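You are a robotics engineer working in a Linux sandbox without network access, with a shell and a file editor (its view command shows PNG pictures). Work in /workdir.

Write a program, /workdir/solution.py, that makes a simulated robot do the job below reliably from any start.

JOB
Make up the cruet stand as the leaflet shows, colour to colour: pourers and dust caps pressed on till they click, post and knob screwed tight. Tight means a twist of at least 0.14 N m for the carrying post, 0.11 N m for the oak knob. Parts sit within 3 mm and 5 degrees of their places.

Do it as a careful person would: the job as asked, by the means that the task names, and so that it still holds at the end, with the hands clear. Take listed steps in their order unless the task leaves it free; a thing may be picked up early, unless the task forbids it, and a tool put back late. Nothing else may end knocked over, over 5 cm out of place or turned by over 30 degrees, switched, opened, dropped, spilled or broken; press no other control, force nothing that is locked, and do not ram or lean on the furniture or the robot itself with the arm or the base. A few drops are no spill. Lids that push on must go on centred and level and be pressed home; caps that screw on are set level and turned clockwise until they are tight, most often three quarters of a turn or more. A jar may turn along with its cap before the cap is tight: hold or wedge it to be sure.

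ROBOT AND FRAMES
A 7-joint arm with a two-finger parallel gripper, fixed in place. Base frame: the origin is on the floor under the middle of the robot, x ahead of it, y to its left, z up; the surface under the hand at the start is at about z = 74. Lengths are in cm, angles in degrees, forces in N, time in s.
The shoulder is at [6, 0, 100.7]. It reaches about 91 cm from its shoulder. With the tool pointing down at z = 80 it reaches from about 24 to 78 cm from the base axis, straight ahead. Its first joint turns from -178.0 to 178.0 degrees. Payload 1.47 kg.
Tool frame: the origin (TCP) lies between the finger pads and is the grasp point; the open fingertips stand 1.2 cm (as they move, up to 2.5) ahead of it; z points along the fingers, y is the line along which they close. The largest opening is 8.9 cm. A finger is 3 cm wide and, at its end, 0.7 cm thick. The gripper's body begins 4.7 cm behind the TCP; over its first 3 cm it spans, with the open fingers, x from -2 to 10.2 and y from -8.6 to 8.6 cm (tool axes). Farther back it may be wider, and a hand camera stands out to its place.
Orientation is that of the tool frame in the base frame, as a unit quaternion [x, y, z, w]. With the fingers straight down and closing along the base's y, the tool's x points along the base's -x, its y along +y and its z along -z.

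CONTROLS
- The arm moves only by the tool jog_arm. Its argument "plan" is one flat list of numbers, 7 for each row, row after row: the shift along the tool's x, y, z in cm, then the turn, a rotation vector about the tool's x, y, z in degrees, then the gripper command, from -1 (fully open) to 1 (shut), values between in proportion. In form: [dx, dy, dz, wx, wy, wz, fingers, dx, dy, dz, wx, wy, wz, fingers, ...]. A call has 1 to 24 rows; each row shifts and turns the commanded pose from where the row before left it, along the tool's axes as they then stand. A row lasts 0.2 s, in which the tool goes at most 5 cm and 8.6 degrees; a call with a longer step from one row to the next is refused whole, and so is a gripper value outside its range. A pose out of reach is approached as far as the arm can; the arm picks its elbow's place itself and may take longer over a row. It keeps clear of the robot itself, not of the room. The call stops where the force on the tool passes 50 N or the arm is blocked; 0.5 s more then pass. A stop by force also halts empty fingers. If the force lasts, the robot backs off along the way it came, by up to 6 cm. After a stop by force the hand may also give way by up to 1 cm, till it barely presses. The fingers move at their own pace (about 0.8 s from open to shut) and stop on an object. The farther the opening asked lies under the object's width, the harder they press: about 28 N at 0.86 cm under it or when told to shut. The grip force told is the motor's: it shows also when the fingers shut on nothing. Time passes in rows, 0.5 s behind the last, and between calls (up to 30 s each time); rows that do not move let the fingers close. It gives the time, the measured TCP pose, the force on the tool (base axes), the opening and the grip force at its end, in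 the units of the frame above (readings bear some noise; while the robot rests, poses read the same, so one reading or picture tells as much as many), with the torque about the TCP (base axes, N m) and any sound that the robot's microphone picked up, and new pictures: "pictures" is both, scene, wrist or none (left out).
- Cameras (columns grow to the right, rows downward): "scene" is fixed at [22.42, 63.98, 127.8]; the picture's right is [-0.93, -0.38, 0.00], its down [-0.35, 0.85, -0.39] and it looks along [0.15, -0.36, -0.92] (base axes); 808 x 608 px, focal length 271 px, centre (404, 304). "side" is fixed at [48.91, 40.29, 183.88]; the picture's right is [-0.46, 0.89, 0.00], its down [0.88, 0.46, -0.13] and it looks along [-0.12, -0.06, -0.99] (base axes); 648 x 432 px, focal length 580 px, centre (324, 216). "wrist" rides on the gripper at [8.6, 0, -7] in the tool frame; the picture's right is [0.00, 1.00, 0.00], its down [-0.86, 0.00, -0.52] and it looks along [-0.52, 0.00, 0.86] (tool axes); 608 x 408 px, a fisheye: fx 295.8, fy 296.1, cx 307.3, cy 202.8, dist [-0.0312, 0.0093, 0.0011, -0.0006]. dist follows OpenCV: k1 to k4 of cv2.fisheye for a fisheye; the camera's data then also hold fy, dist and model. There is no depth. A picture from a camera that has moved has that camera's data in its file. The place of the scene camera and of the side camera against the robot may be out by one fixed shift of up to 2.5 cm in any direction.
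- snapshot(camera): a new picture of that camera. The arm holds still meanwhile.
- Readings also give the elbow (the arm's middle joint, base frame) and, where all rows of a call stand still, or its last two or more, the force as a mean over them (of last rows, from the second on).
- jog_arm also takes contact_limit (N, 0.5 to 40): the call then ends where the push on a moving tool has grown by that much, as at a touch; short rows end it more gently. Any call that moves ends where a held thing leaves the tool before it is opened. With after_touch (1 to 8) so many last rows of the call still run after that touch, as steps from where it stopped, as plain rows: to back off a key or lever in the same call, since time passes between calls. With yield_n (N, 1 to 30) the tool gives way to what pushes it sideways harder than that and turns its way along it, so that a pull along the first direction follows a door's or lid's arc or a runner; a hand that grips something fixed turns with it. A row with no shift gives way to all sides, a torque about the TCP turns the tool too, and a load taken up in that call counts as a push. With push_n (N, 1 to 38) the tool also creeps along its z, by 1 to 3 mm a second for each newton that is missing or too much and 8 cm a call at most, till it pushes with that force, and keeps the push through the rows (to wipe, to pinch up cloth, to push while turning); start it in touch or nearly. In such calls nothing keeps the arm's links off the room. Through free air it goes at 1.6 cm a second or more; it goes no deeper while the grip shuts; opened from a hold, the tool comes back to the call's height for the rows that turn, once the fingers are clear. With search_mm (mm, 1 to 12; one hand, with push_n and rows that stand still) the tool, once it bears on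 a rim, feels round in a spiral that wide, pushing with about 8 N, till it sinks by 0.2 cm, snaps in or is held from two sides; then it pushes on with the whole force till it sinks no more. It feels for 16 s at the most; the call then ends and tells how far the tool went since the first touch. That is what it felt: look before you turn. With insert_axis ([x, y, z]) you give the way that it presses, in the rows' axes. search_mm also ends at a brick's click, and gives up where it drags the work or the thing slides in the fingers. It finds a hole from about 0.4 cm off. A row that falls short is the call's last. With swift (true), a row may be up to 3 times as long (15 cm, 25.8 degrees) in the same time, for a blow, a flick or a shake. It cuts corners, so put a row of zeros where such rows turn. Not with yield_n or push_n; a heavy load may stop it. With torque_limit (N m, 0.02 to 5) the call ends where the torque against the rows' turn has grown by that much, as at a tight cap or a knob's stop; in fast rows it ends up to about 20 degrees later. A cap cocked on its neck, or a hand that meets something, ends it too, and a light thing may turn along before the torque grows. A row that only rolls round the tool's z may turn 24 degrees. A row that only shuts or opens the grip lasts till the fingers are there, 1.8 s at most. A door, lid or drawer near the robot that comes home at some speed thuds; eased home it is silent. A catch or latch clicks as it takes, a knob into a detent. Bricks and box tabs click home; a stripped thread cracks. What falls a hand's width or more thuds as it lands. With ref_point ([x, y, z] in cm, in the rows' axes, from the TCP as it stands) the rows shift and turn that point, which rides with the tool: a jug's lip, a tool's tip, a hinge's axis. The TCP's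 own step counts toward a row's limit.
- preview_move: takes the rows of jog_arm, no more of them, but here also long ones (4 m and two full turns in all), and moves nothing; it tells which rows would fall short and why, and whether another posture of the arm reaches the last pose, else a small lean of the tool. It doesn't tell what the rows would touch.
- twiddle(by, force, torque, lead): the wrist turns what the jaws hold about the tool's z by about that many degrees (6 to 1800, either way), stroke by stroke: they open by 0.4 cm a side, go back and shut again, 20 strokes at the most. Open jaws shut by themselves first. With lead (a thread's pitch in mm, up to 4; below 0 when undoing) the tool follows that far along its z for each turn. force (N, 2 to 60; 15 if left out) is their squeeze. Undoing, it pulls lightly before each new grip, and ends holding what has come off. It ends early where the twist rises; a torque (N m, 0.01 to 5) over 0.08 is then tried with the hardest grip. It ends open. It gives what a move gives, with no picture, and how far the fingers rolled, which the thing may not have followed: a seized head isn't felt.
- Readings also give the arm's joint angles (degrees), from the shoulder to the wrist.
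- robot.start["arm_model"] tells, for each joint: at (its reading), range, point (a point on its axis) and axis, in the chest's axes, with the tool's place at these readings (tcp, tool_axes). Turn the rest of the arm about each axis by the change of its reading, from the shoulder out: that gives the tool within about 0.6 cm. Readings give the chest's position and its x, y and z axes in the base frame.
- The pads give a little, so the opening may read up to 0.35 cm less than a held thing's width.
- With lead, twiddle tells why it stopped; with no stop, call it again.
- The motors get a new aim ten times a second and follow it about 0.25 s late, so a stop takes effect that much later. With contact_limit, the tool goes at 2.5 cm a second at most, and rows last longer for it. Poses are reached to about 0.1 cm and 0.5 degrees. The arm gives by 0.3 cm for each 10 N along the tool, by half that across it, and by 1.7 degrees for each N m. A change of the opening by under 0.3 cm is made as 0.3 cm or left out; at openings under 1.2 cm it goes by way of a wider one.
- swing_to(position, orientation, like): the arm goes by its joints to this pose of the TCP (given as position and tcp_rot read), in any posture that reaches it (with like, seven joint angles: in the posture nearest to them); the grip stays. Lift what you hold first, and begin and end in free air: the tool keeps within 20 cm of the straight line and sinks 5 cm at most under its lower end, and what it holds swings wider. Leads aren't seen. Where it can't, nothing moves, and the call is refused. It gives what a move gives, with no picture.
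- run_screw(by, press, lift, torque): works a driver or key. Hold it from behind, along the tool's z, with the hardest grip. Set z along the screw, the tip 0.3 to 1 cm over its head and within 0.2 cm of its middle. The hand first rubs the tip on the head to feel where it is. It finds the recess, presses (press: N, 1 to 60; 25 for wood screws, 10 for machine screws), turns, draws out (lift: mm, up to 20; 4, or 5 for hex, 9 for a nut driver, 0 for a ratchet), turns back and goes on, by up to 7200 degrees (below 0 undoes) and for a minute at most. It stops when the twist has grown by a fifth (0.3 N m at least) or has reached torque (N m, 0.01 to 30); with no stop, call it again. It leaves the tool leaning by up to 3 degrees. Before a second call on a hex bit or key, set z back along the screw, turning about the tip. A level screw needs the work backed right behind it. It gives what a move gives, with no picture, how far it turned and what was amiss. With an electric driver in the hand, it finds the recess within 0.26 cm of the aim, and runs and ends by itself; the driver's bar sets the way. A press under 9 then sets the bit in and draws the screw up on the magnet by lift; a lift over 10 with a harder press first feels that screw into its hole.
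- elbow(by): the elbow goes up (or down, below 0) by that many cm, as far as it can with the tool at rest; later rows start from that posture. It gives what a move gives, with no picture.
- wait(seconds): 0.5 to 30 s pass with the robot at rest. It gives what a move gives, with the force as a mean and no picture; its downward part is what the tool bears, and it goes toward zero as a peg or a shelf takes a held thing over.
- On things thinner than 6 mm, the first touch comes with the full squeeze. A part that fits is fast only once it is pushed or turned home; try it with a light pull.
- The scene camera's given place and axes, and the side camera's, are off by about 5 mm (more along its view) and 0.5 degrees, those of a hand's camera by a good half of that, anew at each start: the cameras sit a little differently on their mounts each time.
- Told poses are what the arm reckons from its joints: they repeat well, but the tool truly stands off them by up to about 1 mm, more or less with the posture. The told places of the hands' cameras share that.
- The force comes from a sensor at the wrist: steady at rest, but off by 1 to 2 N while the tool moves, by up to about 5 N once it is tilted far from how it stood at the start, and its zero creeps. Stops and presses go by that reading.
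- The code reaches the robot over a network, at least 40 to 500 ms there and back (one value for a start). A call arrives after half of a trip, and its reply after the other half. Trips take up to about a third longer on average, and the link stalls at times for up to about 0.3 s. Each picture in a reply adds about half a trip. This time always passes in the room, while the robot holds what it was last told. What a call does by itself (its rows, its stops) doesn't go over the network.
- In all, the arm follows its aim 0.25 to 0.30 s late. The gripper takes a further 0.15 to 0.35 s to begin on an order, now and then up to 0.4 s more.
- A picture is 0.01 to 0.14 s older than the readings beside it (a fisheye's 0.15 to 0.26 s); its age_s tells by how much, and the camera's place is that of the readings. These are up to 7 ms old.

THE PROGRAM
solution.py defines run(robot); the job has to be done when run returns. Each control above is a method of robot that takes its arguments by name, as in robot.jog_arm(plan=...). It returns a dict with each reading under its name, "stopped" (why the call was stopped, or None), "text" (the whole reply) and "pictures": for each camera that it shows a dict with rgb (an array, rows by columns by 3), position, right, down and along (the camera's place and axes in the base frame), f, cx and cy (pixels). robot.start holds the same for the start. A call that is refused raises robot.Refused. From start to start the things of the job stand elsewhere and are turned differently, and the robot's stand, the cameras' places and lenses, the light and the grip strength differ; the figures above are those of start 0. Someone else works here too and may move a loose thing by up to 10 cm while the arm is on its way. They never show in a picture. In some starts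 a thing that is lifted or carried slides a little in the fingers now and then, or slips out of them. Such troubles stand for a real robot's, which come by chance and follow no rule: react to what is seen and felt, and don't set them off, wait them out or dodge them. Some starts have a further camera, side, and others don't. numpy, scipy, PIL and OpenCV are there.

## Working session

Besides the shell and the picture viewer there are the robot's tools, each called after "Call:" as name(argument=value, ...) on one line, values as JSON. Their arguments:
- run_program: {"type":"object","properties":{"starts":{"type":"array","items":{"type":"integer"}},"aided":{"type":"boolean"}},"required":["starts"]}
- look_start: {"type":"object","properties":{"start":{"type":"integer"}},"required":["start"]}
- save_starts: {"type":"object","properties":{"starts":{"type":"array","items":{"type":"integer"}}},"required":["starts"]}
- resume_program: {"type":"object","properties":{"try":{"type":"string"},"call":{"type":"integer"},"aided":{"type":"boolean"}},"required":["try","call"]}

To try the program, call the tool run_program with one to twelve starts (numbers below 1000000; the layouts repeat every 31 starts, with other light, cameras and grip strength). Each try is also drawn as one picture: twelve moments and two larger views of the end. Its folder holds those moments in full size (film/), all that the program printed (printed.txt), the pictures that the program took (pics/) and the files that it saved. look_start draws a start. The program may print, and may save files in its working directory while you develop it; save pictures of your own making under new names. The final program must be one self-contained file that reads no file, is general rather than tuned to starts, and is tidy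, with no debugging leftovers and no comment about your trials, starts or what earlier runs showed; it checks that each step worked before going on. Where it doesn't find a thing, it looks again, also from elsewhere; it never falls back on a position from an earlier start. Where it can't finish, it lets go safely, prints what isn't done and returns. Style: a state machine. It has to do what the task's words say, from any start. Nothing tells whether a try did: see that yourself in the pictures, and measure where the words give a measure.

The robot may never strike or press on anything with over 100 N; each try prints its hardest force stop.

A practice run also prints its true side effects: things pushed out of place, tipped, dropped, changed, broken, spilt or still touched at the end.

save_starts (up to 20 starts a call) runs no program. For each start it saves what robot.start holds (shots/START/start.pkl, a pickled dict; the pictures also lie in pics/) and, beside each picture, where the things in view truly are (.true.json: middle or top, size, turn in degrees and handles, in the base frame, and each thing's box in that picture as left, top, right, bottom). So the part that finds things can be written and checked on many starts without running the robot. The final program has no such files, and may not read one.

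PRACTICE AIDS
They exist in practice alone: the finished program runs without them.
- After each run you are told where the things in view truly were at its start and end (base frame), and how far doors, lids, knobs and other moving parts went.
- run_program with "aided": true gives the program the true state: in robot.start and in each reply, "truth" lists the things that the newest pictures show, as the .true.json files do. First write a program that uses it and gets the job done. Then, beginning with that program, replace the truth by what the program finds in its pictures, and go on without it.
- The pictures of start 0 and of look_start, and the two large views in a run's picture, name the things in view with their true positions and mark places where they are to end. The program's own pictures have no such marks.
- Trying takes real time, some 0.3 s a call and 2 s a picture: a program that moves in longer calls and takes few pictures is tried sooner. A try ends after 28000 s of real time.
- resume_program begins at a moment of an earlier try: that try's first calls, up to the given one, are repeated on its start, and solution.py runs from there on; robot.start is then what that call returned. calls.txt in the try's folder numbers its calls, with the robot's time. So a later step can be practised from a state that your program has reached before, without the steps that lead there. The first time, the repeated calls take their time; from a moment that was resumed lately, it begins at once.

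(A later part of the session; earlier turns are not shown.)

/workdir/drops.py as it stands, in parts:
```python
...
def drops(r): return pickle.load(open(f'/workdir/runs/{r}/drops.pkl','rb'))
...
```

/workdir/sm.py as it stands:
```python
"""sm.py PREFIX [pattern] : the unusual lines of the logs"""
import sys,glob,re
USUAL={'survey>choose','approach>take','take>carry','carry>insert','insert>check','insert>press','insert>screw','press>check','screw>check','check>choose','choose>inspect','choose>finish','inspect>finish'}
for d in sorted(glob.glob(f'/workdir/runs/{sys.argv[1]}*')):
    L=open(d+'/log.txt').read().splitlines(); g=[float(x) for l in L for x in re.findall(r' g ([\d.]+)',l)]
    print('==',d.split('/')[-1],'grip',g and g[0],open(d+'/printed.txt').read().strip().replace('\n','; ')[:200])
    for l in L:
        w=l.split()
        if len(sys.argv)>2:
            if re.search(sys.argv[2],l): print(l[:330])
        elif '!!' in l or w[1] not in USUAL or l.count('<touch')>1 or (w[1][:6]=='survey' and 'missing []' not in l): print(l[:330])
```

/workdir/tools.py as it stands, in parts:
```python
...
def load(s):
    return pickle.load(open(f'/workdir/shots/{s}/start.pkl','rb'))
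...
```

```bash
cd /workdir && cat src/f_arm.py
```

```text
# ---------------------------------------------------------------- the arm

class Arm:
    """Moves the hand through poses and keeps the latest readings."""

    def __init__(self, robot):
        self.robot = robot
        self.fingers = -1.0
        self.fix = np.zeros(6)
        self.heard = ""
        self.elbow_right = False
        self.take(robot.start)

    def take(self, reply):
        self.reply = reply
        self.position = np.array(reply["position"], float)
        self.axes = Rotation.from_quat(reply["tcp_rot"]).as_matrix()
        self.width = reply["width"]
        self.joints = np.array(reply["joint angles"], float)
        self.heard += str(reply.get("heard") or "")
        self.fell_short = "out of reach" in reply["text"]
        twist = azimuth(self.position) - bearing(self.axes[:, 1]) - 90
        pitch = math.degrees(math.asin(self.axes[2, 0]))
        self.pose = pose_at(self.position, self.joints[6] + wrap(twist - self.joints[6]), pitch)
        return reply

    def jog(self, rows, pictures="none", **options):
        """Runs rows of six numbers; tells whether they ran to their end."""
        for begin in range(0, len(rows), 24):
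            plan = [float(v) for row in rows[begin:begin + 24] for v in (*row, self.fingers)]
            shown = pictures if begin + 24 >= len(rows) else "none"
            if self.take(self.robot.jog_arm(plan=plan, pictures=shown, **options))["stopped"] or self.fell_short:
                return False
        return True

    def follow(self, corners, step=4.0, rest=0, **options):
        """Goes straight from corner to corner, then rests for some rows."""
        rows, pose, place, axes = [], self.pose, self.position, self.axes
        for corner in corners:
            if rows and np.allclose(corner, pose):
                continue
            rows += [np.zeros(6)] * bool(rows)
            for pose in between(pose, corner, step):
                spin = Rotation.from_matrix(axes.T @ tool_axes(pose)).as_rotvec(degrees=True)
                count = math.ceil(np.linalg.norm(spin) / 8.5 + 1e-9)
                for _ in range(count):
                    rows.append([*(pose[:3] - place) @ axes / count, *spin / count])
                    axes = axes @ turn(spin / count)
                place = pose[:3]
        return self.jog(rows + [np.zeros(6)] * rest, **options)

    def trim(self, pose, tip=np.zeros(3), within=0.05):
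        """Corrects the pose until a point that rides with the tool is in its place."""
        for _ in range(3):
            miss = pose[:3] + tool_axes(pose) @ tip - self.position - self.axes @ tip
            if np.linalg.norm(miss[:2]) < within and abs(miss[2]) < 2 * within:
                break
            self.jog([[*miss @ self.axes, 0, 0, 0], np.zeros(6)])

    def set_fingers(self, width, now=True):
        self.fingers = float(np.clip(1 - 2 * width / OPEN, -1, 1))
        if now:
            self.jog([np.zeros(6)])

    def bear_down(self, most):
        """Presses straight down in small steps, up to a force; tells whether something clicked."""
        start = self.position
        for _ in range(14):
            if "snap" in self.heard or self.reply["ft_force"][2] > most or self.position[2] < start[2] - 0.6:
                break
            step = at_height(start - self.position, -0.2)
            self.jog([[*step @ self.axes / 2, 0, 0, 0]] * 2 + [np.zeros(6)])
        return "snap" in self.heard

    def ease(self):
        """Backs off until the hand no longer presses down."""
        start = self.position
        for _ in range(4):
            push = self.reply["ft_force"][2]
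            if push < 4 or self.position[2] > start[2] + 0.1:
                break
            self.jog([[*at_height(start - self.position, 0.035 * push) @ self.axes, 0, 0, 0], np.zeros(6)])

    def look(self):
        """The picture that came with the last move, or a new one."""
        pictures = self.reply.pop("pictures", None) or {}
        if "wrist" not in pictures:
            pictures = self.robot.snapshot(camera="wrist")["pictures"]
        return View(pictures["wrist"], self.fix)

    def swing_elbow(self, right=False):
        """Brings the elbow upright, or out to the right; the hand must be in free air."""
        like = np.array([azimuth(self.position), self.joints[1], 0, self.joints[3], 0, self.joints[5], self.pose[3]])
        if right:
            like[1] = 45
            like += (-45, 0, 80, 0, -45, 0, 10)
        self.elbow_right = right
        try:
            self.take(self.robot.swing_to(position=self.reply["position"], orientation=self.reply["tcp_rot"],
                                          like=like.tolist()))
        except self.robot.Refused:
            self.take(self.robot.elbow(by=15))
```

```bash
cd /workdir && cat src/g_job.py; cat dbg.py
```

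```text
# ---------------------------------------------------------------- the job

TWISTS = np.arange(-130.0, 131.0, 10.0)
PITCHES = (0, 4, 8, 12, 16, 20, 25, 30, 35, 40)
MARGIN = 0.4
HOPS = sorted((0.14 * np.array([i + j % 2 / 2, 0.87 * j]) for i in range(-4, 5) for j in range(-2, 3)),
              key=lambda hop: math.hypot(hop[0] / 1.4, hop[1]))[:25]


class Trouble(Exception):
    """The job can't go on."""


class Dropped(Exception):
    """The part has left the fingers."""


@dataclass
class Grip:
    """How a part lies in the hand: its foot in the tool's frame, and the pitch at which it is upright."""

    foot: np.ndarray
    pitch: float

    @classmethod
    def planned(cls, kind, pitch):
        """The grip with the fingertips' lower corners at the part's holding height."""
        s, c = math.sin(math.radians(pitch)), math.cos(math.radians(pitch))
        x = -1.5 * pitch / 45
        return cls(np.array([x, 0, 2.5]) - (kind.hold + (1.5 + x) * s) * np.array([s, 0, -c]), pitch)

    def poses(self, foot, twists):
        """The hand's poses with the part upright on this point."""
        poses = np.array([pose_at(foot, twist, self.pitch) for twist in twists])
        for _ in range(3):
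            poses[:, :3] = foot - tool_axes(poses) @ self.foot
        return poses

    def pose(self, foot, twist):
        return self.poses(foot, [twist])[0]

    def balls(self, kind):
        """Balls in the tool's frame that cover the part."""
        radius, top = kind.body[0]
        up = turn([0, -self.pitch, 0]) @ -UP
        return [(*self.foot + height * up, radius) for height in np.arange(min(radius, top), top + 0.1, max(radius, 2))]


def drawn_back(poses, kind):
    """The poses with the fingers drawn back from over a part."""
    back = np.zeros_like(poses)
    back[..., :3] = max(6.0, kind.body[-1][1] - kind.hold + 2.6) * tool_axes(poses)[..., 2]
    return poses - back


def loose_width(kind):
    return kind.width + 1.8


class Job:
    """The state machine. Each state is a method that returns the next one."""

    def __init__(self, robot):
        self.robot, self.arm, self.table = robot, Arm(robot), Table()
        self.part = self.grip = self.twist = self.target = None
        self.offsets = {}
        self.tries = Counter()

    def run(self):
        state = self.survey
        while state:
            try:
                state = state()
            except Dropped:
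                state = self.lost
            except (Trouble, self.robot.Refused) as trouble:
                print(f"Stopping: {trouble}")
                state = None if state == self.finish else self.finish
        for part in self.table.parts:
            if not part.fitted:
                print(f"Not done: {part}")

    # ---- helpers

    def count(self, what, limit):
        """Counts another go at something with the present part."""
        self.tries[self.part, what] += 1
        if self.tries[self.part, what] > limit:
            raise Trouble(f"{self.part or 'the stand'}: too many goes to {what}")
        return self.tries[self.part, what]

    def space(self, **options):
        held = self.table.held
        if held:
            return self.table.space(held.kind.width, self.grip.balls(held.kind), **options)
        return self.table.space(max(self.arm.width, (1 - self.arm.fingers) * OPEN / 2), **options)

    def move(self, goal, **options):
        """Goes to a pose by a clear way, low if it carries something; tells whether it got there."""
        held = self.table.held
        ways = (self.space().way(self.arm.pose, goal, 0.1 if held else 0.0, margin) for margin in (2.0, 1.0, 0.5))
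        way = next(filter(None, ways), None)
        if way is None:
            raise Trouble(f"no clear way for {self.part}")
        arrived = self.arm.follow(way, 3.0 if held else 4.5, rest=2, **options)
        if held and not self.holds():
            raise Dropped
        return arrived

    def set_elbow(self, right=False):
        """Changes the arm's posture, high above the table."""
        point = at_height(SHOULDER + 56 * heading(min(azimuth(self.arm.pose), 92)), 108)
        self.move(pose_at(point, *self.arm.pose[3:]) if self.table.held else pose_at(point))
        self.arm.swing_elbow(right)

    def travel(self, goal, **options):
        """Goes to a pose, in another posture if the present one doesn't reach it."""
        for _ in range(3):
            if self.move(goal, **options):
                return
            if self.arm.fell_short:
                self.set_elbow(azimuth(goal) > 75 and not self.arm.elbow_right)
        raise Trouble("the arm can't get there")

    def look_from(self, pose):
        self.travel(pose, pictures="wrist")
        return self.arm.look()

    def vantage(self, pose):
        """This pose, or one nearby from which the camera sees a cruet's label and not only its top."""
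        back = -heading(azimuth(pose) - pose[3])
        poses = np.array([pose_at(pose[:3] + shift * back + up * UP, *pose[3:]) for up in (0, 4, 10) for shift in range(0, 15, 2)])
        eyes = poses[:, :3] + tool_axes(poses) @ CAMERA
        good = (np.linalg.norm((eyes - self.part.foot)[:, :2], axis=1) > 5.5) & (self.space().room(poses) > MARGIN)
        return poses[good.argmax()] if self.part.kind is CRUET else pose

    def look_round(self, middle, shift=0):
        """Pictures of the whole work place, from above all that stands there."""
        views = []
        self.arm.set_fingers(OPEN, now=False)
        for angle, radius, pitch in ((0, 46, 35), (32, 46, 35), (28, 35, 15), (-8, 35, 15), (-42, 35, 15), (-32, 46, 35)):
            angle += middle + shift
            beyond = max(angle - MAST_AZIMUTH, 0)
            point = SHOULDER + (radius + shift / 3) * heading(angle - beyond)
            self.arm.follow([pose_at(at_height(point, 108), -1.5 * beyond, pitch)], 4.5, rest=2, pictures="wrist")
            if self.arm.reply["stopped"]:
                raise Trouble(f"the arm was stopped: {self.arm.reply['stopped']}")
            views.append(self.arm.look())
        return [views[i] for i in (0, 1, 5, 2, 3, 4)]

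    def pick_options(self, part, grip, foot):
        """For each twist, the room there is to take a part from this point."""
        poses = grip.poses(foot, TWISTS)
        space = self.table.space(loose_width(part.kind), skip=self.table.column(part) if foot[2] > 77 else [part],
                                 rack=part.kind not in (POST, POURER))
        return self.room_at(space, poses, part.kind, part.kind.rest > TABLE and 3.3 or 2.0)

    def fit_options(self, part, grip):
        """For each twist, the room there is to put a part in its place."""
        poses = grip.poses(self.table.place_for(part), TWISTS)
        space = self.table.space(loose_width(part.kind), skip=self.table.column(part))
        return self.room_at(space, poses, part.kind, part.kind.entry - part.kind.seat + 2.0)

    @staticmethod
    def room_at(space, poses, kind, lift):
        back = drawn_back(poses, kind)
        return np.min([space.room(p) for p in (poses, (poses + back) / 2, back, raised(poses, lift))], 0)

    @staticmethod
    def best_twist(rooms, liked):
        """The cost and the twist of the best of these options."""
        costs = np.where(rooms > MARGIN, 3 / np.clip(rooms, 0.1, 2.5) + (abs(TWISTS - liked) + abs(TWISTS)) / 250, np.inf)
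        return costs.min(), TWISTS[costs.argmin()]

    def plan_pick(self, part):
        """The cost, grip and twist to take a part with, if possible such that it can go straight on."""
        plans = []
        for pitch in PITCHES:
            grip = Grip.planned(part.kind, pitch)
            onward, liked = self.best_twist(self.fit_options(part, grip), 0)
            cost, twist = self.best_twist(self.pick_options(part, grip, part.foot), liked)
            plans.append((cost + min(onward, 12 if part.kind.rest == TABLE else np.inf) + pitch / 8, grip, twist))
        return min(plans, key=lambda plan: plan[0])

    def let_go(self):
        """Opens the fingers and draws back for a look."""
        kind = self.part.kind
        self.arm.ease()
        self.arm.set_fingers(loose_width(kind))
        self.table.held = None
        self.arm.follow([drawn_back(self.arm.pose, kind)], 2.0, rest=2, pictures="wrist")
        return self.arm.look()

    def holds(self):
        return abs(self.arm.width - self.part.kind.width) < 0.45

    def held_foot(self):
        return self.arm.position + self.arm.axes @ self.grip.foot

    def see_held(self, view):
        """Checks how the part lies in the fingers."""
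        arm, grip, pivot = self.arm, self.grip, np.array([0, 0, 1.8])

        def shifted(p):
            return Grip(pivot + p[:3] + turn([0, p[3], 0]) @ (grip.foot - pivot), grip.pitch - p[3])

        def scene(p):
            now = shifted(p)
            return [self.part.item(view, arm.position + arm.axes @ now.foot, turn((arm.pose[4] - now.pitch) * arm.axes[:, 1]))]

        if self.part.kind.shape:
            self.tight = settle(scene, np.zeros(4), [0.03, 0.03, 0.02, 0.2], (4, 2))
            self.loose = settle(scene, np.zeros(4), [0.4, 0.1, 0.6, 6], (10, 6, 3, 2))
            if self.loose[1][0] > 0.45:
                arm.fix = arm.fix - [0.6 * self.loose[0][1], 0, 0, 0, 0, 0]
                view.correct(arm.fix)

    def aim(self, view):
        """Where the part's foot has to go, by the base and what already stands in its well."""
        target = self.table.place_for(self.part)
        below = [p for p in self.table.column(self.part) if p.fitted and p.kind.shape]
        if self.part.kind is KNOB:
            return at_height(self.table.of(POST).foot, target[2])
        if below:
            guide = below[-1] if below[-1].kind is POURER else below[0]
            foot, found = locate(guide, [view], guide.foot, 0.2)
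            if found[0] > 0.7 * guide.kind.likeness:
                guide.foot = foot
            target = at_height(guide.foot, target[2])
        return target

    # ---- states

    def survey(self):
        """Finds the base, the leaflet and the parts, and how the camera sits on the hand."""
        arm, table = self.arm, self.table
        guesses = [spot_base(View(picture)) for picture in self.robot.start["pictures"].values()]
        middles = [azimuth(guess) for guess in guesses if guess is not None][:1]
        arm.follow([pose_at(at_height(SHOULDER + 38 * heading(azimuth(arm.pose)), 112), arm.pose[3])])
        for middle in middles + [azimuth(arm.pose) + 40, 90]:
            arm.follow([pose_at(at_height(SHOULDER + 52 * heading(min(middle, 92)), 110))], 4.5)
            arm.swing_elbow()
            views = self.look_round(middle)
            guesses = [guess for guess in map(spot_base, views) if guess is not None]
            if guesses and abs(azimuth(guesses[0]) - middle) > 20:
                views = self.look_round(azimuth(guesses[0]))
            if guesses:
                break
        else:
            raise Trouble("the base wasn't found")
        table.base, arm.fix, _ = calibrate(views, guesses[0])
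        table.leaflet = spot_leaflet(views[:3], table.base)
        table.identify(views)
        table.fence(12.5)
        for twist in (-120, -40, 40, 120):
            poses = np.array([pose_at(at_height(table.base - 2 * heading(azimuth(table.base) - twist), z), twist)
                              for z in (88, 92, 96, 100)])
            views += [self.look_from(pose) for pose in poses[self.space().room(poses) > 2.5][:1]]
        table.base, arm.fix, _ = calibrate(views, table.base)
        for view in views:
            view.correct(arm.fix)
        for part in table.parts:
            part.foot = None
        table.identify(views)
        table.fence(12.5)
        return self.choose

    def search(self):
        """Looks again, from other places each time, for the parts that aren't where they were."""
        shift = (0, 12, -9, 6, -4)[self.count("find it", 5) - 1]
        self.set_elbow()
        views = self.look_round(azimuth(self.table.base), shift)
        for view in views:
            self.table.update(view)
        self.table.identify(views)
        self.table.fence(8)
        return self.choose

    def choose(self):
        """Takes up the next step of the leaflet, beginning with the part that is easiest to get at."""
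        todo = [p for p in self.table.parts if not p.fitted]
        if not todo:
            return self.finish
        self.part = next((p for p in todo if p.foot is None), None)
        if self.part:
            return self.search
        self.part = min((p for p in todo if p.kind is todo[0].kind), key=lambda p: self.plan_pick(p)[0])
        return self.approach

    def approach(self):
        """Goes over the part and sees that it is still there."""
        self.count("take it", 8)
        part, expected = self.part, self.part.foot
        cost, self.grip, self.twist = self.plan_pick(part)
        if cost == np.inf:
            raise Trouble(f"no room to take {part}")
        right = azimuth(part.foot) > MAST_AZIMUTH
        if right != self.arm.elbow_right or (not right and abs(self.arm.joints[2]) > 35):
            self.set_elbow(right)
        self.arm.set_fingers(loose_width(part.kind), now=False)
        view = self.look_from(self.vantage(drawn_back(self.grip.pose(part.foot, self.twist), part.kind)))
        seen = part in self.table.update(view)
        if part.kind in (POST, POURER):
            seen = self.table.see_rack([view])
        if seen and part.kind is POURER:
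            foot, found = locate(part, [view], part.foot, 0.2)
            part.foot = foot if found[0] > POURER.likeness else part.foot
        self.table.fence(8)
        if not seen:
            part.foot = None
            return self.search
        return self.approach if gap(part.foot, expected) > 0.8 else self.take

    def take(self):
        """Grips the part and lifts it clear."""
        arm, part = self.arm, self.part
        pose = self.grip.pose(part.foot, self.twist)
        if gap(arm.pose, drawn_back(pose, part.kind)) > 1.2:
            self.travel(drawn_back(pose, part.kind))
        if not arm.follow([drawn_back(pose, part.kind), pose], 2.0, contact_limit=5) and arm.pose[2] > pose[2] + 0.4:
            self.let_go()
            return self.approach
        arm.trim(pose, within=0.07)
        arm.set_fingers(0)
        if not self.holds():
            self.let_go()
            return self.approach
        self.grip = Grip((part.foot - arm.position) @ arm.axes * [1, 0, 1], arm.pose[4])
        self.table.held = part
        arm.follow([raised(arm.pose, 2.0 if part.kind.rest == TABLE else 3.3)], 1.2)
        return self.carry

    def carry(self):
        """Brings the part over its place."""
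        part = self.part
        cost, self.twist = self.best_twist(self.fit_options(part, self.grip), self.twist)
        if cost == np.inf:
            return self.park
        expected = self.table.place_for(part)
        view = self.look_from(self.grip.pose(at_height(expected, part.kind.entry + 2), self.twist))
        self.see_held(view)
        self.table.update(view)
        if not self.table.see_base(view):
            raise Trouble("the base is gone")
        if gap(self.table.place_for(part), expected) > 0.8:
            return self.carry
        self.target = self.aim(view)
        return self.insert

    def park(self):
        """Sets the part down where it can be taken with a better grip."""
        raise Trouble("park")

    def lost(self):
        """The part has left the fingers."""
        self.table.held = self.part.foot = None
        self.arm.follow([raised(self.arm.pose, 5)], 2.0)
        return self.search

    def insert(self):
        """Lowers the part into its place; if it stands on a rim, tries again a little to the side."""
        arm, kind = self.arm, self.part.kind
        across = np.array([unit(arm.axes[:, 0] * [1, 1, 0]), arm.axes[:, 1]])
        for hop in HOPS:
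            offset = self.offsets.get(kind.name, 0) + hop
            above = self.grip.pose(at_height(self.target + offset @ across, kind.entry + 0.3), self.twist)
            arm.follow([raised(arm.pose, max(above[2] - arm.pose[2], 0)), above], 1.0, rest=1, contact_limit=4)
            arm.trim(above, self.grip.foot)
            arm.heard = ""
            steps = [0.07] * 10 + [(kind.entry - kind.seat - 0.1) / 12] * 12
            arm.jog([[*-step * UP @ arm.axes, 0, 0, 0] for step in steps], contact_limit=2.5)
            if not self.holds():
                raise Dropped
            if self.held_foot()[2] < kind.seat + 0.6 * (kind.entry - kind.seat):
                self.offsets[kind.name] = offset - 0.3 * hop
                self.part.foot = self.held_foot()
                return self.screw if kind.torque else self.press if kind.clicks else self.check
        raise Trouble(f"{self.part} doesn't go in")

    def press(self):
        """Pushes the part home as it is held."""
        return self.check if self.arm.bear_down(0.8 * self.arm.reply["gripper_force"]) else self.push

    def push(self):
        """Pushes the part home with the shut fingers on its top."""
        arm, kind = self.arm, self.part.kind
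        self.let_go()
        top = pose_at(at_height(self.target, kind.seat + kind.body[-1][1] + 2.5), self.twist)
        arm.set_fingers(0, now=False)
        arm.follow([raised(arm.pose, 1.5), raised(top, 2.0)], 2.0, rest=2)
        arm.trim(raised(top, 2.0))
        arm.follow([raised(top, -0.5)], 0.3, contact_limit=4)
        if not arm.bear_down(32):
            raise Trouble("no click")
        return self.check

    def screw(self):
        """Takes the part squarely and turns it until it is tight."""
        arm, kind = self.arm, self.part.kind
        arm.ease()
        arm.set_fingers(kind.width + 1.0)
        self.table.held = None
        self.grip = Grip.planned(kind, 0)
        pose = self.grip.pose(at_height(self.target, self.part.foot[2]), arm.pose[3])
        arm.follow([pose], 1.0, rest=1)
        arm.trim(pose)
        for _ in range(4):
            reply = arm.take(self.robot.twiddle(by=1200, force=15, torque=kind.torque, lead=kind.lead))
            if "torque asked for" in reply["text"]:
                self.target = at_height(arm.position, kind.seat)
                return self.check
        raise Trouble(f"{self.part} doesn't get tight")

    def check(self):
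        """Lets go and sees that the part sits in its place."""
        part = self.part
        view = self.let_go()
        part.foot, part.fitted = at_height(self.target, part.kind.seat), True
        if part.kind.shape:
            self.checked = foot, found = locate(part, [view], part.foot, 0.3, 0.5)
        self.table.update(view)
        return self.choose

    def finish(self):
        """Takes the hand clear of everything."""
        if self.table.held:
            self.let_go()
        self.travel(pose_at(at_height(SHOULDER + 38 * heading(azimuth(self.arm.pose)), 112), self.arm.pose[3]))


def run(robot):
    Job(robot).run()


import pickle as _pk
np.set_printoptions(suppress=True,linewidth=200,precision=2)
_L=open('log.txt','w')
def _P(*x): _L.write(' '.join(str(v) for v in x)+'\n'); _L.flush()
_CR={'green':'olive','blue':'rice','red':'wine','yellow':'sunflower'}
def _truth(job,p,near):
    T=job.arm.reply.get('truth') or []
    key={'post':'carrying post','cruet':f"{_CR.get(p.colour)}",'collar':'collar','pourer':f'{p.colour} pourer','cap':f'{p.colour} dust cap','knob':'oak knob'}[p.kind.name]
    L=[t for t in T if key in t['name']]
    if not L or near is None: return ''
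    t=min(L,key=lambda t:gap(t['centre'],near))
    d=np.array([*t['centre'][:2],t['foot_top_z'][0]])-near
    return f"err {d} tilt {t['tilt']}"+(' !!' if abs(d).max()>0.28 or t['tilt']>2 else '')
_S=[]
def _dump(job,n):
    t=job.table; P=t.parts; ix=lambda p: None if p is None else P.index(p)
    plain=lambda d:{k:v for k,v in d.items() if isinstance(v,(int,float,str,bool,tuple,np.ndarray,np.floating,type(None)))}
    _S.append(dict(time=job.arm.reply['time'],next=n.__name__ if n else None,table=plain(vars(t)),held=ix(t.held),part=ix(job.part),
        parts=[plain(vars(p)) for p in P],job=dict(plain(vars(job)),offsets=dict(job.offsets)),grip=job.grip and vars(job.grip).copy(),arm=dict(elbow_right=job.arm.elbow_right,fix=job.arm.fix,fingers=job.arm.fingers,heard=job.arm.heard),
        tries={(ix(k[0]),k[1]):v for k,v in job.tries.items()}))
    _pk.dump(_S,open('states.pkl','wb'))
_NOTE=[]
def _wrap(name):
    f=getattr(Job,name)
    def g(self):
        self.tight=self.loose=self.checked=None
        try: n=f(self)
        except BaseException as e:
            _dump(self,self.lost if isinstance(e,Dropped) else getattr(self,name)); _P(f"t{self.arm.reply['time']:.1f}",name,self.part,'EXC !!',repr(e),self.arm.reply['position'],self.arm.reply['ft_force'],self.arm.width,*_NOTE); _NOTE.clear(); raise
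        a=self.arm; p=self.part; x=''
        if name=='survey': x=f'fix {a.fix} base {self.table.base} missing {[str(q) for q in self.table.parts if q.foot is None]}'
        if name=='approach': x=f'pitch {self.grip.pitch} twist {self.twist} foot {p.foot} '+_truth(self,p,p.foot)
        if name in('take','carry','insert','press','push') and self.table.held: x=f'w {a.width} g {a.reply["gripper_force"]} F {a.reply["ft_force"]} foot {self.held_foot()} '+_truth(self,p,self.held_foot())
        if name=='carry' and self.tight: x+=f' tight {self.tight[1]} loose {self.loose[0]} {self.loose[1]}'
        if name=='carry' and getattr(self,'target',None) is not None: x+=f' aim {(self.target-self.table.place_for(p))[:2]} tw {self.twist}'
        if name=='push': x+=f' F {a.reply["ft_force"]} z {a.position[2]}'
        if name=='check': x=(f'seen {self.checked[0]-self.table.place_for(p)} {self.checked[1]} ' if self.checked else '')+_truth(self,p,self.table.place_for(p))
        if name!='choose' or n.__name__!='approach': _P(f"t{a.reply['time']:.1f} {name}>{n.__name__ if n else None} {p} q3 {a.joints[2]:.0f} n{_N[0]}",x,*_NOTE); _NOTE.clear()
        _N[0]=0
        _dump(self,n)
        return n
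    g.__name__=name; setattr(Job,name,g)
_names=list(vars(Job))
for _n in _names[_names.index('survey'):]:
    if callable(getattr(Job,_n)) and _n[0]!='_': _wrap(_n)
_N=[0,0]
_take=Arm.take
def _t(self,reply):
    _N[0]+=1
    s=str(reply.get('stopped') or '')
    if 'force on the tool changed' in s: _NOTE.append(f"<touch z{reply['position'][2]}>")
    elif s: _NOTE.append(f"<{'' if 'torque asked' in s else '!! '}{s[:110]} {reply['position']} {reply['ft_force']}>")
    if 'out of reach' in reply['text']: _NOTE.append('<!! short '+reply['text'].split('out of reach')[1][36:120].split('\n')[0]+'>')
    if _N[1]==0: _pk.dump({k:v for k,v in reply.items() if k in('position','tcp_rot')},open('start.pkl','wb')); _N[1]=1
    if reply.get('fingers rolled') is not None: _NOTE.append(f"<rolled {reply['fingers rolled']} z{reply['position'][2]}>")
    if reply.get('heard'): _NOTE.append(f"<{reply['heard']}{'' if reply['heard']=='snap' else ' !!'} F{reply['ft_force'][2]} z{reply['position'][2]}>")
    return _take(self,reply)
Arm.take=_t
```

```bash
cd /workdir && ls runs | tail -30; ls runs/020_start22; cat runs/020_start22/log.txt | head -60; cat s.sh; cat resume.py; cat exp_drop.py
```

```text
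017_start6
018_start6
019_start10
019_start11
019_start12
019_start13
019_start14
019_start15
019_start16
019_start17
019_start18
019_start19
019_start20
019_start9
020_start12
020_start17
020_start21
020_start22
020_start23
020_start24
020_start25
020_start26
020_start27
020_start28
020_start29
020_start30
021_start23
021_start25
021_start29
021_start3
calls.txt
film
film.png
log.txt
pics
printed.txt
solution.py
start.pkl
states.pkl
t43.5 survey>choose None q3 -66 n15 fix [-0.03  0.08  0.08 -0.16 -0.17  0.11] base [ 7.84 51.13 -3.06] missing []
t55.8 approach>take post q3 -7 n3 pitch 4 twist 0.0 foot [42.29 57.41 74.5 ] err [0.01 0.09 0.  ] tilt 0
t63.6 take>carry post q3 -9 n4 w 2.32 g 27.4 F [0.0, -0.4, -1.9] foot [42.25 57.38 77.77] err [0.05 0.12 0.03] tilt 0
t67.8 carry>insert post q3 8 n1 w 2.32 g 27.2 F [-0.4, -0.1, -1.2] foot [ 7.87 51.18 80.23] err [ 0.03  0.02 -0.03] tilt 0 aim [0. 0.] tw 0.0
t76.3 insert>screw post q3 8 n4 w 2.2 g 27.3 F [-1.5, -2.3, -1.9] foot [ 7.68 51.15 77.26] err [ 0.12  0.05 -0.06] tilt 0 <touch z96.38>
t183.2 screw>check post q3 41 n4  <rolled 1050.0 z96.01> <the twist at the wrist rose to the torque asked for [7.75, 51.23, 95.92] [0.1, 0.1, 0.2]> <rolled 363.0 z95.92>
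t186.4 check>choose post q3 42 n2 err [-0.02  0.05  0.  ] tilt 0
t193.5 approach>take cruet (yellow) q3 81 n3 pitch 0 twist 0.0 foot [-20.14  45.53  74.  ] err [-0.06 -0.03  0.  ] tilt 0
t199.8 take>carry cruet (yellow) q3 78 n3 w 2.28 g 27.1 F [0.1, -0.2, -2.5] foot [-20.18  45.47  76.01] err [-0.02  0.03 -0.01] tilt 1
t204.6 carry>insert cruet (yellow) q3 68 n1 w 2.28 g 26.6 F [0.0, -0.3, -2.8] foot [12.74 55.46 78.89] err [0.06 0.04 0.01] tilt 0 tight [0.49] loose [ 0.03  0.09 -0.01 -0.19] [0.78] aim [0. 0.] tw 10.0
t215.2 insert>check cruet (yellow) q3 65 n5 w 2.28 g 27.4 F [0.1, 0.5, -2.4] foot [12.78 55.61 75.23] err [ 0.02 -0.01 -0.03] tilt 0 <touch z89.4>
t218.8 check>choose cruet (yellow) q3 68 n2 seen [ 0.04  0.03 -0.02] [0.72] err [0.08 0.01 0.  ] tilt 0
t226.4 approach>take cruet (green) q3 5 n3 pitch 0 twist -10.0 foot [ 5.22 33.88 74.  ] err [-0.02  0.12  0.  ] tilt 0
t232.6 take>carry cruet (green) q3 6 n3 w 2.24 g 26.5 F [0.0, 0.0, -3.0] foot [ 5.2  33.8  75.98] err [-0.    0.1   0.02] tilt 0
t236.8 carry>insert cruet (green) q3 8 n1 w 2.24 g 27.0 F [-0.4, 0.0, -2.8] foot [ 3.46 56.19 78.86] err [-0.06  0.11 -0.06] tilt 1 tight [0.6] loose [ 0.03 -0.03 -0.05 -0.09] [0.64] aim [0. 0.] tw -10.0
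t244.3 insert>check cruet (green) q3 8 n2 w 2.24 g 26.7 F [0.3, 0.1, -2.2] foot [ 3.31 56.01 75.18] err [-0.01  0.09  0.02] tilt 0 <touch z89.41>
t247.7 check>choose cruet (green) q3 9 n2 seen [-0.01 -0.    0.02] [0.64] err [0.04 0.04 0.  ] tilt 0
t255.3 approach>take cruet (blue) q3 69 n3 pitch 0 twist -10.0 foot [-18.63  57.1   74.  ] err [-0.17  0.    0.  ] tilt 0
t261.6 take>carry cruet (blue) q3 68 n3 w 2.28 g 27.2 F [-0.1, 0.1, -2.9] foot [-18.74  57.16  76.06] err [0.04 0.04 0.04] tilt 0
t266.2 carry>insert cruet (blue) q3 94 n1 w 2.28 g 26.7 F [0.1, 0.4, -2.7] foot [12.32 46.19 78.81] err [-0.02  0.11 -0.01] tilt 0 tight [0.76] loose [ 0.06  0.02 -0.08 -0.27] [0.78] aim [0. 0.] tw -10.0
t276.7 insert>check cruet (blue) q3 89 n5 w 2.28 g 26.7 F [0.4, 0.4, -2.2] foot [12.19 46.2  75.18] err [0.01 0.1  0.02] tilt 0 <touch z89.35>
t280.1 check>choose cruet (blue) q3 97 n2 seen [ 0.01  0.02 -0.02] [0.68] err [0.  0.1 0. ] tilt 0
t283.4 approach>take cruet (red) q3 126 n1 pitch 0 twist 0.0 foot [-6.74 31.3  74.  ] err [-0.06  0.    0.  ] tilt 0
t289.6 take>carry cruet (red) q3 121 n3 w 2.28 g 26.5 F [0.3, 0.4, -2.8] foot [-6.67 31.35 75.99] err [-0.03  0.05  0.01] tilt 0
t292.4 carry>insert cruet (red) q3 91 n1 w 2.28 g 27.4 F [0.2, 0.1, -2.8] foot [ 2.88 46.81 78.92] err [ 0.02 -0.01 -0.02] tilt 1 tight [0.73] loose [ 0.01  0.05 -0.08 -0.29] [0.8] aim [0. 0.] tw 10.0
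t300.9 insert>check cruet (red) q3 85 n3 w 2.28 g 26.1 F [0.0, 0.3, -2.1] foot [ 2.84 46.64 75.18] err [0.06 0.06 0.02] tilt 0 <touch z89.47>
t303.9 check>choose cruet (red) q3 93 n2 seen [ 0.11 -0.   -0.05] [0.71] err [0.08 0.01 0.  ] tilt 0
t313.0 approach>take collar (green) q3 -7 n3 pitch 0 twist -10.0 foot [54.45 43.66 74.  ] err [ 0.05 -0.06  0.  ] tilt 0
t319.5 take>carry collar (green) q3 -8 n3 w 3.95 g 26.6 F [0.3, 0.2, -0.2] foot [54.46 43.63 76.  ] err [ 0.04 -0.03  0.  ] tilt 0
t326.0 carry>insert collar (green) q3 12 n2 w 3.95 g 26.3 F [0.2, 0.4, 0.3] foot [ 3.38 56.37 90.8 ] err [ 0.02  0.03 -0.  ] tilt 0 tight [0.61] loose [-0.13 -0.06  0.1  -0.74] [0.67] aim [ 0.01 -0.01] tw -10.0
t336.7 insert>check collar (green) q3 12 n5 w 3.91 g 27.0 F [0.5, 0.7, 0.9] foot [ 3.29 56.02 86.41] err [ 0.01 -0.02 -0.01] tilt 0 <touch z88.92>
t339.9 check>choose collar (green) q3 13 n2 seen [ 0.04 -0.04 -0.05] [0.58] err [0.02 0.01 0.  ] tilt 0
t344.0 approach>take collar (blue) q3 1 n1 pitch 0 twist -10.0 foot [18.57 31.46 74.  ] err [0.03 0.04 0.  ] tilt 0
t350.2 take>carry collar (blue) q3 2 n3 w 3.95 g 27.0 F [0.1, 0.5, -0.1] foot [18.61 31.43 75.98] err [-0.01  0.07  0.02] tilt 0
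t353.8 carry>insert collar (blue) q3 11 n1 w 3.95 g 27.5 F [-0.2, 0.3, 0.5] foot [12.22 46.12 91.  ] err [ 0.08  0.08 -0.  ] tilt 1 tight [0.63] loose [-0.04  0.05  0.03 -1.69] [0.7] aim [-0.03  0.03] tw -10.0
t361.2 insert>check collar (blue) q3 12 n2 w 3.95 g 26.9 F [-0.2, 0.4, 1.0] foot [12.15 46.24 86.41] err [ 0.05  0.06 -0.01] tilt 0 <touch z88.98>
t364.6 check>choose collar (blue) q3 12 n2 seen [-0.1   0.04 -0.14] [0.55] err [-0.01  0.15  0.  ] tilt 0
t368.2 approach>take collar (red) q3 2 n1 pitch 0 twist 0.0 foot [26.74 34.62 74.  ] err [ 0.06 -0.02  0.  ] tilt 0
t375.2 take>carry collar (red) q3 3 n3 w 3.99 g 26.7 F [0.3, 0.2, 0.1] foot [26.82 34.6  76.02] err [-0.02  0.   -0.02] tilt 1
t379.6 carry>insert collar (red) q3 19 n1 w 3.99 g 26.8 F [0.3, 0.3, 0.5] foot [ 2.69 46.58 90.93] err [ 0.01  0.02 -0.03] tilt 0 tight [0.64] loose [-0.12  0.02  0.01 -1.85] [0.75] aim [ 0.07 -0.03] tw 10.0
t390.3 insert>check collar (red) q3 19 n5 w 3.99 g 26.9 F [0.0, -0.1, 1.0] foot [ 2.89 46.65 86.4 ] err [ 0.01 -0.05 -0.  ] tilt 0 <touch z88.99>
t393.3 check>choose collar (red) q3 20 n2 seen [ 0.06 -0.13 -0.14] [0.57] err [ 0.08 -0.09  0.  ] tilt 0
t397.6 approach>take collar (yellow) q3 -1 n1 pitch 4 twist 20.0 foot [51.13 55.42 74.  ] err [ 0.07 -0.12  0.  ] tilt 0
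t403.8 take>carry collar (yellow) q3 -2 n3 w 3.88 g 26.7 F [0.4, 0.2, 0.2] foot [51.08 55.47 76.05] err [ 0.02 -0.07 -0.05] tilt 0
t408.6 carry>insert collar (yellow) q3 14 n1 w 3.88 g 26.5 F [0.0, 0.2, 0.0] foot [12.77 55.39 90.96] err [ 0.03  0.01 -0.06] tilt 0 tight [0.5] loose [-0.11 -0.02  0.08 -0.06] [0.51] aim [0.04 0.04] tw 20.0
t417.2 insert>check collar (yellow) q3 11 n3 w 3.88 g 26.6 F [0.1, 0.3, 0.8] foot [12.8  55.73 86.39] err [ 0.   -0.03  0.01] tilt 0 <touch z89.05>
t420.6 check>choose collar (yellow) q3 12 n2 seen [ 0.1   0.06 -0.03] [0.5] err [0.07 0.1  0.  ] tilt 0
t424.6 approach>take pourer (yellow) q3 -2 n1 pitch 0 twist 60.0 foot [36.96 57.52 75.4 ] err [ 0.04 -0.02  0.  ] tilt 0
t432.3 take>carry pourer (yellow) q3 -2 n3 w 2.58 g 26.9 F [-0.3, 0.2, -0.1] foot [36.96 57.53 78.62] err [ 0.04 -0.03 -0.02] tilt 0
t437.1 carry>insert pourer (yellow) q3 15 n1 w 2.58 g 27.1 F [0.3, 0.4, 0.0] foot [12.73 55.62 91.19] err [0.07 0.08 0.01] tilt 1 tight [0.35] loose [-0.    0.03  0.06 -0.36] [0.42] aim [0.04 0.06] tw 10.0
t444.3 insert>press pourer (yellow) q3 15 n2 w 2.58 g 27.1 F [-0.3, -0.1, 0.7] foot [12.76 55.66 87.31] err [ 0.04  0.04 -0.01] tilt 0 <touch z91.64>
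t452.0 press>check pourer (yellow) q3 15 n6 w 2.58 g 27.0 F [-1.0, -1.9, 15.7] foot [12.74 55.68 87.17] err [0.06 0.02 0.03] tilt 0 <snap F15.7 z91.5>
t458.9 check>choose pourer (yellow) q3 16 n5 seen [0.05 0.14 0.12] [0.8] err [0.08 0.13 0.  ] tilt 0
t463.8 approach>take pourer (green) q3 5 n1 pitch 0 twist 70.0 foot [28.04 57.55 75.4 ] err [-0.04 -0.05  0.  ] tilt 0
t471.1 take>carry pourer (green) q3 3 n3 w 2.58 g 26.7 F [-0.1, 0.6, 0.4] foot [28.01 57.54 78.7 ] err [-0.01 -0.04 -0.  ] tilt 0
t477.5 carry>insert pourer (green) q3 28 n2 w 2.58 g 27.1 F [0.1, 0.4, 0.1] foot [ 3.37 56.07 90.98] err [ 0.03 -0.07  0.02] tilt 0 tight [0.18] loose [-0.08 -0.02  0.04 -0.2 ] [0.21] aim [-0.01 -0.03] tw -10.0
t488.1 insert>press pourer (green) q3 28 n5 w 2.58 g 26.4 F [0.0, 0.9, 0.8] foot [ 3.32 56.06 87.34] err [ 0.08 -0.06 -0.04] tilt 0 <touch z91.68>
t495.9 press>check pourer (green) q3 28 n6 w 2.58 g 27.2 F [0.6, 0.1, 15.9] foot [ 3.29 56.22 87.21] err [ 0.01 -0.12 -0.01] tilt 0 <snap F15.9 z91.55>
t502.4 check>choose pourer (green) q3 29 n5 seen [-0.03 -0.15 -0.09] [0.68] err [-0.04  0.01  0.  ] tilt 0
t505.9 approach>take pourer (red) q3 18 n1 pitch 0 twist 0.0 foot [23.48 57.5  75.4 ] err [0.02 0.   0.  ] tilt 0
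#!/bin/bash
python sm.py "$@" | sed -E 's/ +/ /g; s/w [0-9.]+ g [0-9.]+ F \[[^]]*\] //; s/<touch z([0-9.]+)>/\1/g' | grep -v 'finish>None'
"""resume.py TRY TIME : builds solution.py that carries on from the state saved at that time"""
import sys,pickle,base64,subprocess
r,t=sys.argv[1],float(sys.argv[2])
S=[s for s in pickle.load(open(f'runs/{r}/states.pkl','rb')) if abs(s['time']-t)<0.06][0]
if len(sys.argv)>3: S['next']=sys.argv[3]
call=[l.split()[0] for l in open(f'runs/{r}/calls.txt') if l[0].isdigit() and abs(float(l.split()[1])-t)<0.06][-1]
subprocess.run(['./build.sh','dbg.py'])
open('solution.py','a').write(f'''
def _survey(self):
    import base64
    S=_pk.loads(base64.b64decode({base64.b64encode(pickle.dumps(S))!r}))
    t=self.table; P=t.parts; ob=lambda i: None if i is None else P[i]
    vars(t).update(S['table']); vars(self).update(S['job']); vars(self.arm).update(S['arm'])
    for p,d in zip(P,S['parts']): vars(p).update(d)
    t.held=ob(S['held']); self.part=ob(S['part']); self.grip=S['grip'] and Grip(**S['grip'])
    self.tries=Counter({{(ob(k[0]),k[1]):v for k,v in S['tries'].items()}})
    return getattr(self,S['next'])
Job.survey=_survey
''')
print('call',call,'next',S['next'])

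def run(robot):
    job=Job(robot); arm,table=job.arm,job.table; job.survey()
    rng=np.random.default_rng(int(abs(table.base[0])*100)); data=[]; extra=[]
    blocks0=table.blocks
    table.blocks=lambda skip=(),rack=True: blocks0(skip,rack)+extra
    def snap(tag,pose):
        try: job.travel(pose,pictures='wrist')
        except Trouble: return
        data.append(dict(tag=tag,pic=arm.reply['pictures']['wrist'],truth=arm.reply.get('truth'),fix=arm.fix,pose=arm.pose))
    order=[table.parts[0],table.of(KNOB)]+[table.of(POURER,c) for c in ('yellow','green','red')]+[table.of(CAP,c) for c in COLOURS]+[table.of(CRUET,c) for c in rng.permutation(COLOURS)[:2]]
    for p in order:
        job.part=p; s=job.approach
        try:
            while s.__name__!='carry':
                s=s()
                if s.__name__ in('search','choose'): raise Trouble('skip')
        except Trouble as e:
            print(p,e); continue
        g=np.array([at_height(SHOULDER+r*heading(azimuth(table.base)+a),75) for r in range(34,64,2) for a in range(-60,45,3)])
        g=g[azimuth(g)<100]
        d=np.minimum(distance(table.blocks(),g),table.bounds(g)-5); spot_=g[d.argmax()]
        z={'post':79,'cruet':80,'knob':rng.uniform(82,96)}.get(p.kind.name,rng.uniform(80,95))
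        pose=job.grip.pose(at_height(spot_,z),rng.uniform(-60,60))
        try: job.travel(pose)
        except (Trouble,Dropped) as e: print(p,'travel',e)
        if p.kind is CRUET: arm.follow([pose+[0,0,0,0,24]])
        arm.set_fingers(OPEN,now=False); table.held=None; p.foot=None
        arm.follow([pose_at(arm.pose[:3]+5*heading(rng.uniform(0,360))+(p.kind is POST)*8*UP,*arm.pose[3:])],2.0,rest=8)
        snap(f'{p} over',pose_at(at_height(spot_,104)))
        t=[t for t in arm.reply['truth'] if {'post':'post','cruet':_CR.get(p.colour,'?'),'pourer':f'{p.colour} pourer','cap':f'{p.colour} dust','knob':'knob'}[p.kind.name] in t['name']]
        c=np.array(t[0]['centre']) if t else spot_
        print(p,'from',spot_.round(),round(z),t[:1] and {k:v for k,v in t[0].items() if k not in('box','name')},arm.heard); arm.heard=''
        extra.append(block(c,{'post':9,'cruet':7}.get(p.kind.name,3),79))
        if 28<gap(c,SHOULDER)<70 and azimuth(c)<102:
            for tw in (-100,0,100): snap(f'{p} close',pose_at(at_height(c,86 if p.kind in(POURER,CAP) else 92),tw+rng.uniform(-20,20)))
    job.set_elbow()
    look=arm.look
    def look2():
        data.append(dict(tag='round',pic=arm.reply['pictures']['wrist'],truth=arm.reply.get('truth'),fix=arm.fix,pose=arm.pose)); return look()
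    arm.look=look2
    job.look_round(azimuth(table.base))
    _pk.dump(data,open('drops.pkl','wb'))
```

View /workdir/start0/pics/000_side.png

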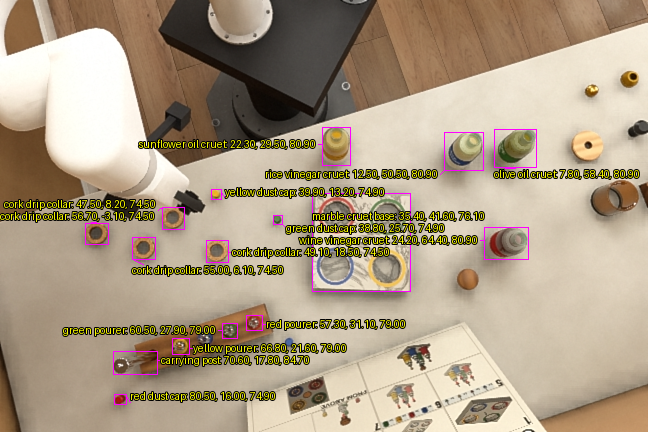

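```bash
cd /workdir && cat drops.py; cat t4.py | head -50; for r in runs/021_*; do head -3 $r/printed.txt | cut -c1-260; done; python - <<'E'
import pickle,numpy as np,cv2
ims=[]
for r in ('021_start3','021_start25','021_start29'):
    D=pickle.load(open(f'/workdir/runs/{r}/drops.pkl','rb'))
    L=[d for d in D if d['tag'].startswith('post')]
    print(r,[d['tag'] for d in L])
    row=[np.asarray(d['pic']['rgb']) for d in L][:3]
    while len(row)<3: row.append(np.zeros_like(row[0]))
    ims.append(np.hstack(row))
cv2.imwrite('/workdir/tmp/post.png',np.vstack(ims)[...,::-1])
E
```

```text
from held import *
def drops(r): return pickle.load(open(f'/workdir/runs/{r}/drops.pkl','rb'))
DR=['021_start3','021_start25','021_start29']
def tfind(d,p):
    key={'post':'post','cruet':'cruet','pourer':f'{p.colour} pourer','cap':f'{p.colour} dust','knob':'knob'}[p.kind.name]
    L=[t for t in d['truth'] if key in t['name']]
    return L[0] if L else None
PARTS={str(p):p for p in Table().parts}
from drops import *
import time
ims=[]
for r in DR:
  S,tb=state(r,states(r)[0]['time'])
  for p in tb.parts: p.foot=None
  D=drops(r); R=[d for d in D if d['tag']=='round']; RV=[View(d['pic'],d['fix']) for d in R]
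  jobs=[(d['tag'][:-6],[View(d['pic'],d['fix'])],d) for d in D if 'close' in d['tag']]+[(n,RV,dict(truth=sum((d['truth'] for d in R),[]),tag='round')) for n in sorted({d['tag'][:-6] for d in D if 'close' in d['tag']})]
  for n,V,d in jobs:
    p=[q for q in tb.parts if str(q)==n][0]
    if p.kind in(POST,CRUET): continue
    t=tfind(d,p)
    if t and t['centre'][2]<70: continue
    p.astray=True; t0=time.time(); ok=tb.see_part(p,V,None if len(V)>1 else d['pose']); t0=time.time()-t0
    if ok:
        c=p.foot+p.kind.length/2*p.up; sh=locate(p,V,0.2)[1]
        print(r[4:],n,len(V),f'{t0:.1f}s',p.tilt,round(wrap(p.yaw)),np.sort(sh)[-2:].round(2),t and (t['tilt'],(c-t['centre']).round(2)))
        v=V[sh.argmax()]
        if p.tilt or p.kind is KNOB: ims.append(label(crop([p.item(v)],size=170,pad=8),f'{p.tilt} {wrap(p.yaw):.0f}'))
    else: print(r[4:],n,len(V),'unseen',t and t['tilt'])
    p.foot=None
save('a.png',sheet(ims,9))
post from [40. -3. 75.] 79 {'centre': [40.7, 0.3, 10.2], 'size': [2.4, 2.4, 20.4], 'yaw': -104.0, 'tilt': 0, 'foot_top_z': [0.0, 20.4]} thud
Traceback (most recent call last):
post from [34. 19. 75.] 79 {'centre': [37.6, 19.7, 10.2], 'size': [2.4, 2.4, 20.4], 'yaw': -175.0, 'tilt': 0, 'foot_top_z': [0.0, 20.4]} thud
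knob from [21. 30. 75.] 83 [] thud, thud, thud
pourer (yellow) travel 
post from [26. 28. 75.] 79 {'centre': [-14.8, 30.9, 0.9], 'size': [2.4, 2.4, 20.4], 'yaw': -115.0, 'tilt': 88, 'foot_top_z': [-0.9, 2.8]} thud, thud
knob from [26. 28. 75.] 91 [] thud, thud
pourer (yellow) from [ 43. -10.  75.] 91 {'centre': [37.2, -13.9, 75.3], 'size': [2.6, 2.6, 7.2], 'yaw': -80.0, 'tilt': 90, 'foot_top_z': [73.5, 77.1]} thud
post from [ 45. -17.  75.] 79 {'centre': [44.1, -16.8, 84.2], 'size': [2.4, 2.4, 20.4], 'yaw': 136.0, 'tilt': 0, 'foot_top_z': [74.0, 94.4]} 
knob from [46. 30. 75.] 92 [] thud
pourer (yellow) from [52. 42. 75.] 84 {'centre': [61.8, 39.5, 75.3], 'size': [2.6, 2.6, 7.2], 'yaw': 78.0, 'tilt': 90, 'foot_top_z': [73.8, 76.8]} thud
021_start3 ['post over', 'post close', 'post close', 'post close']
021_start25 ['post over', 'post close', 'post close', 'post close']
021_start29 ['post over']
```

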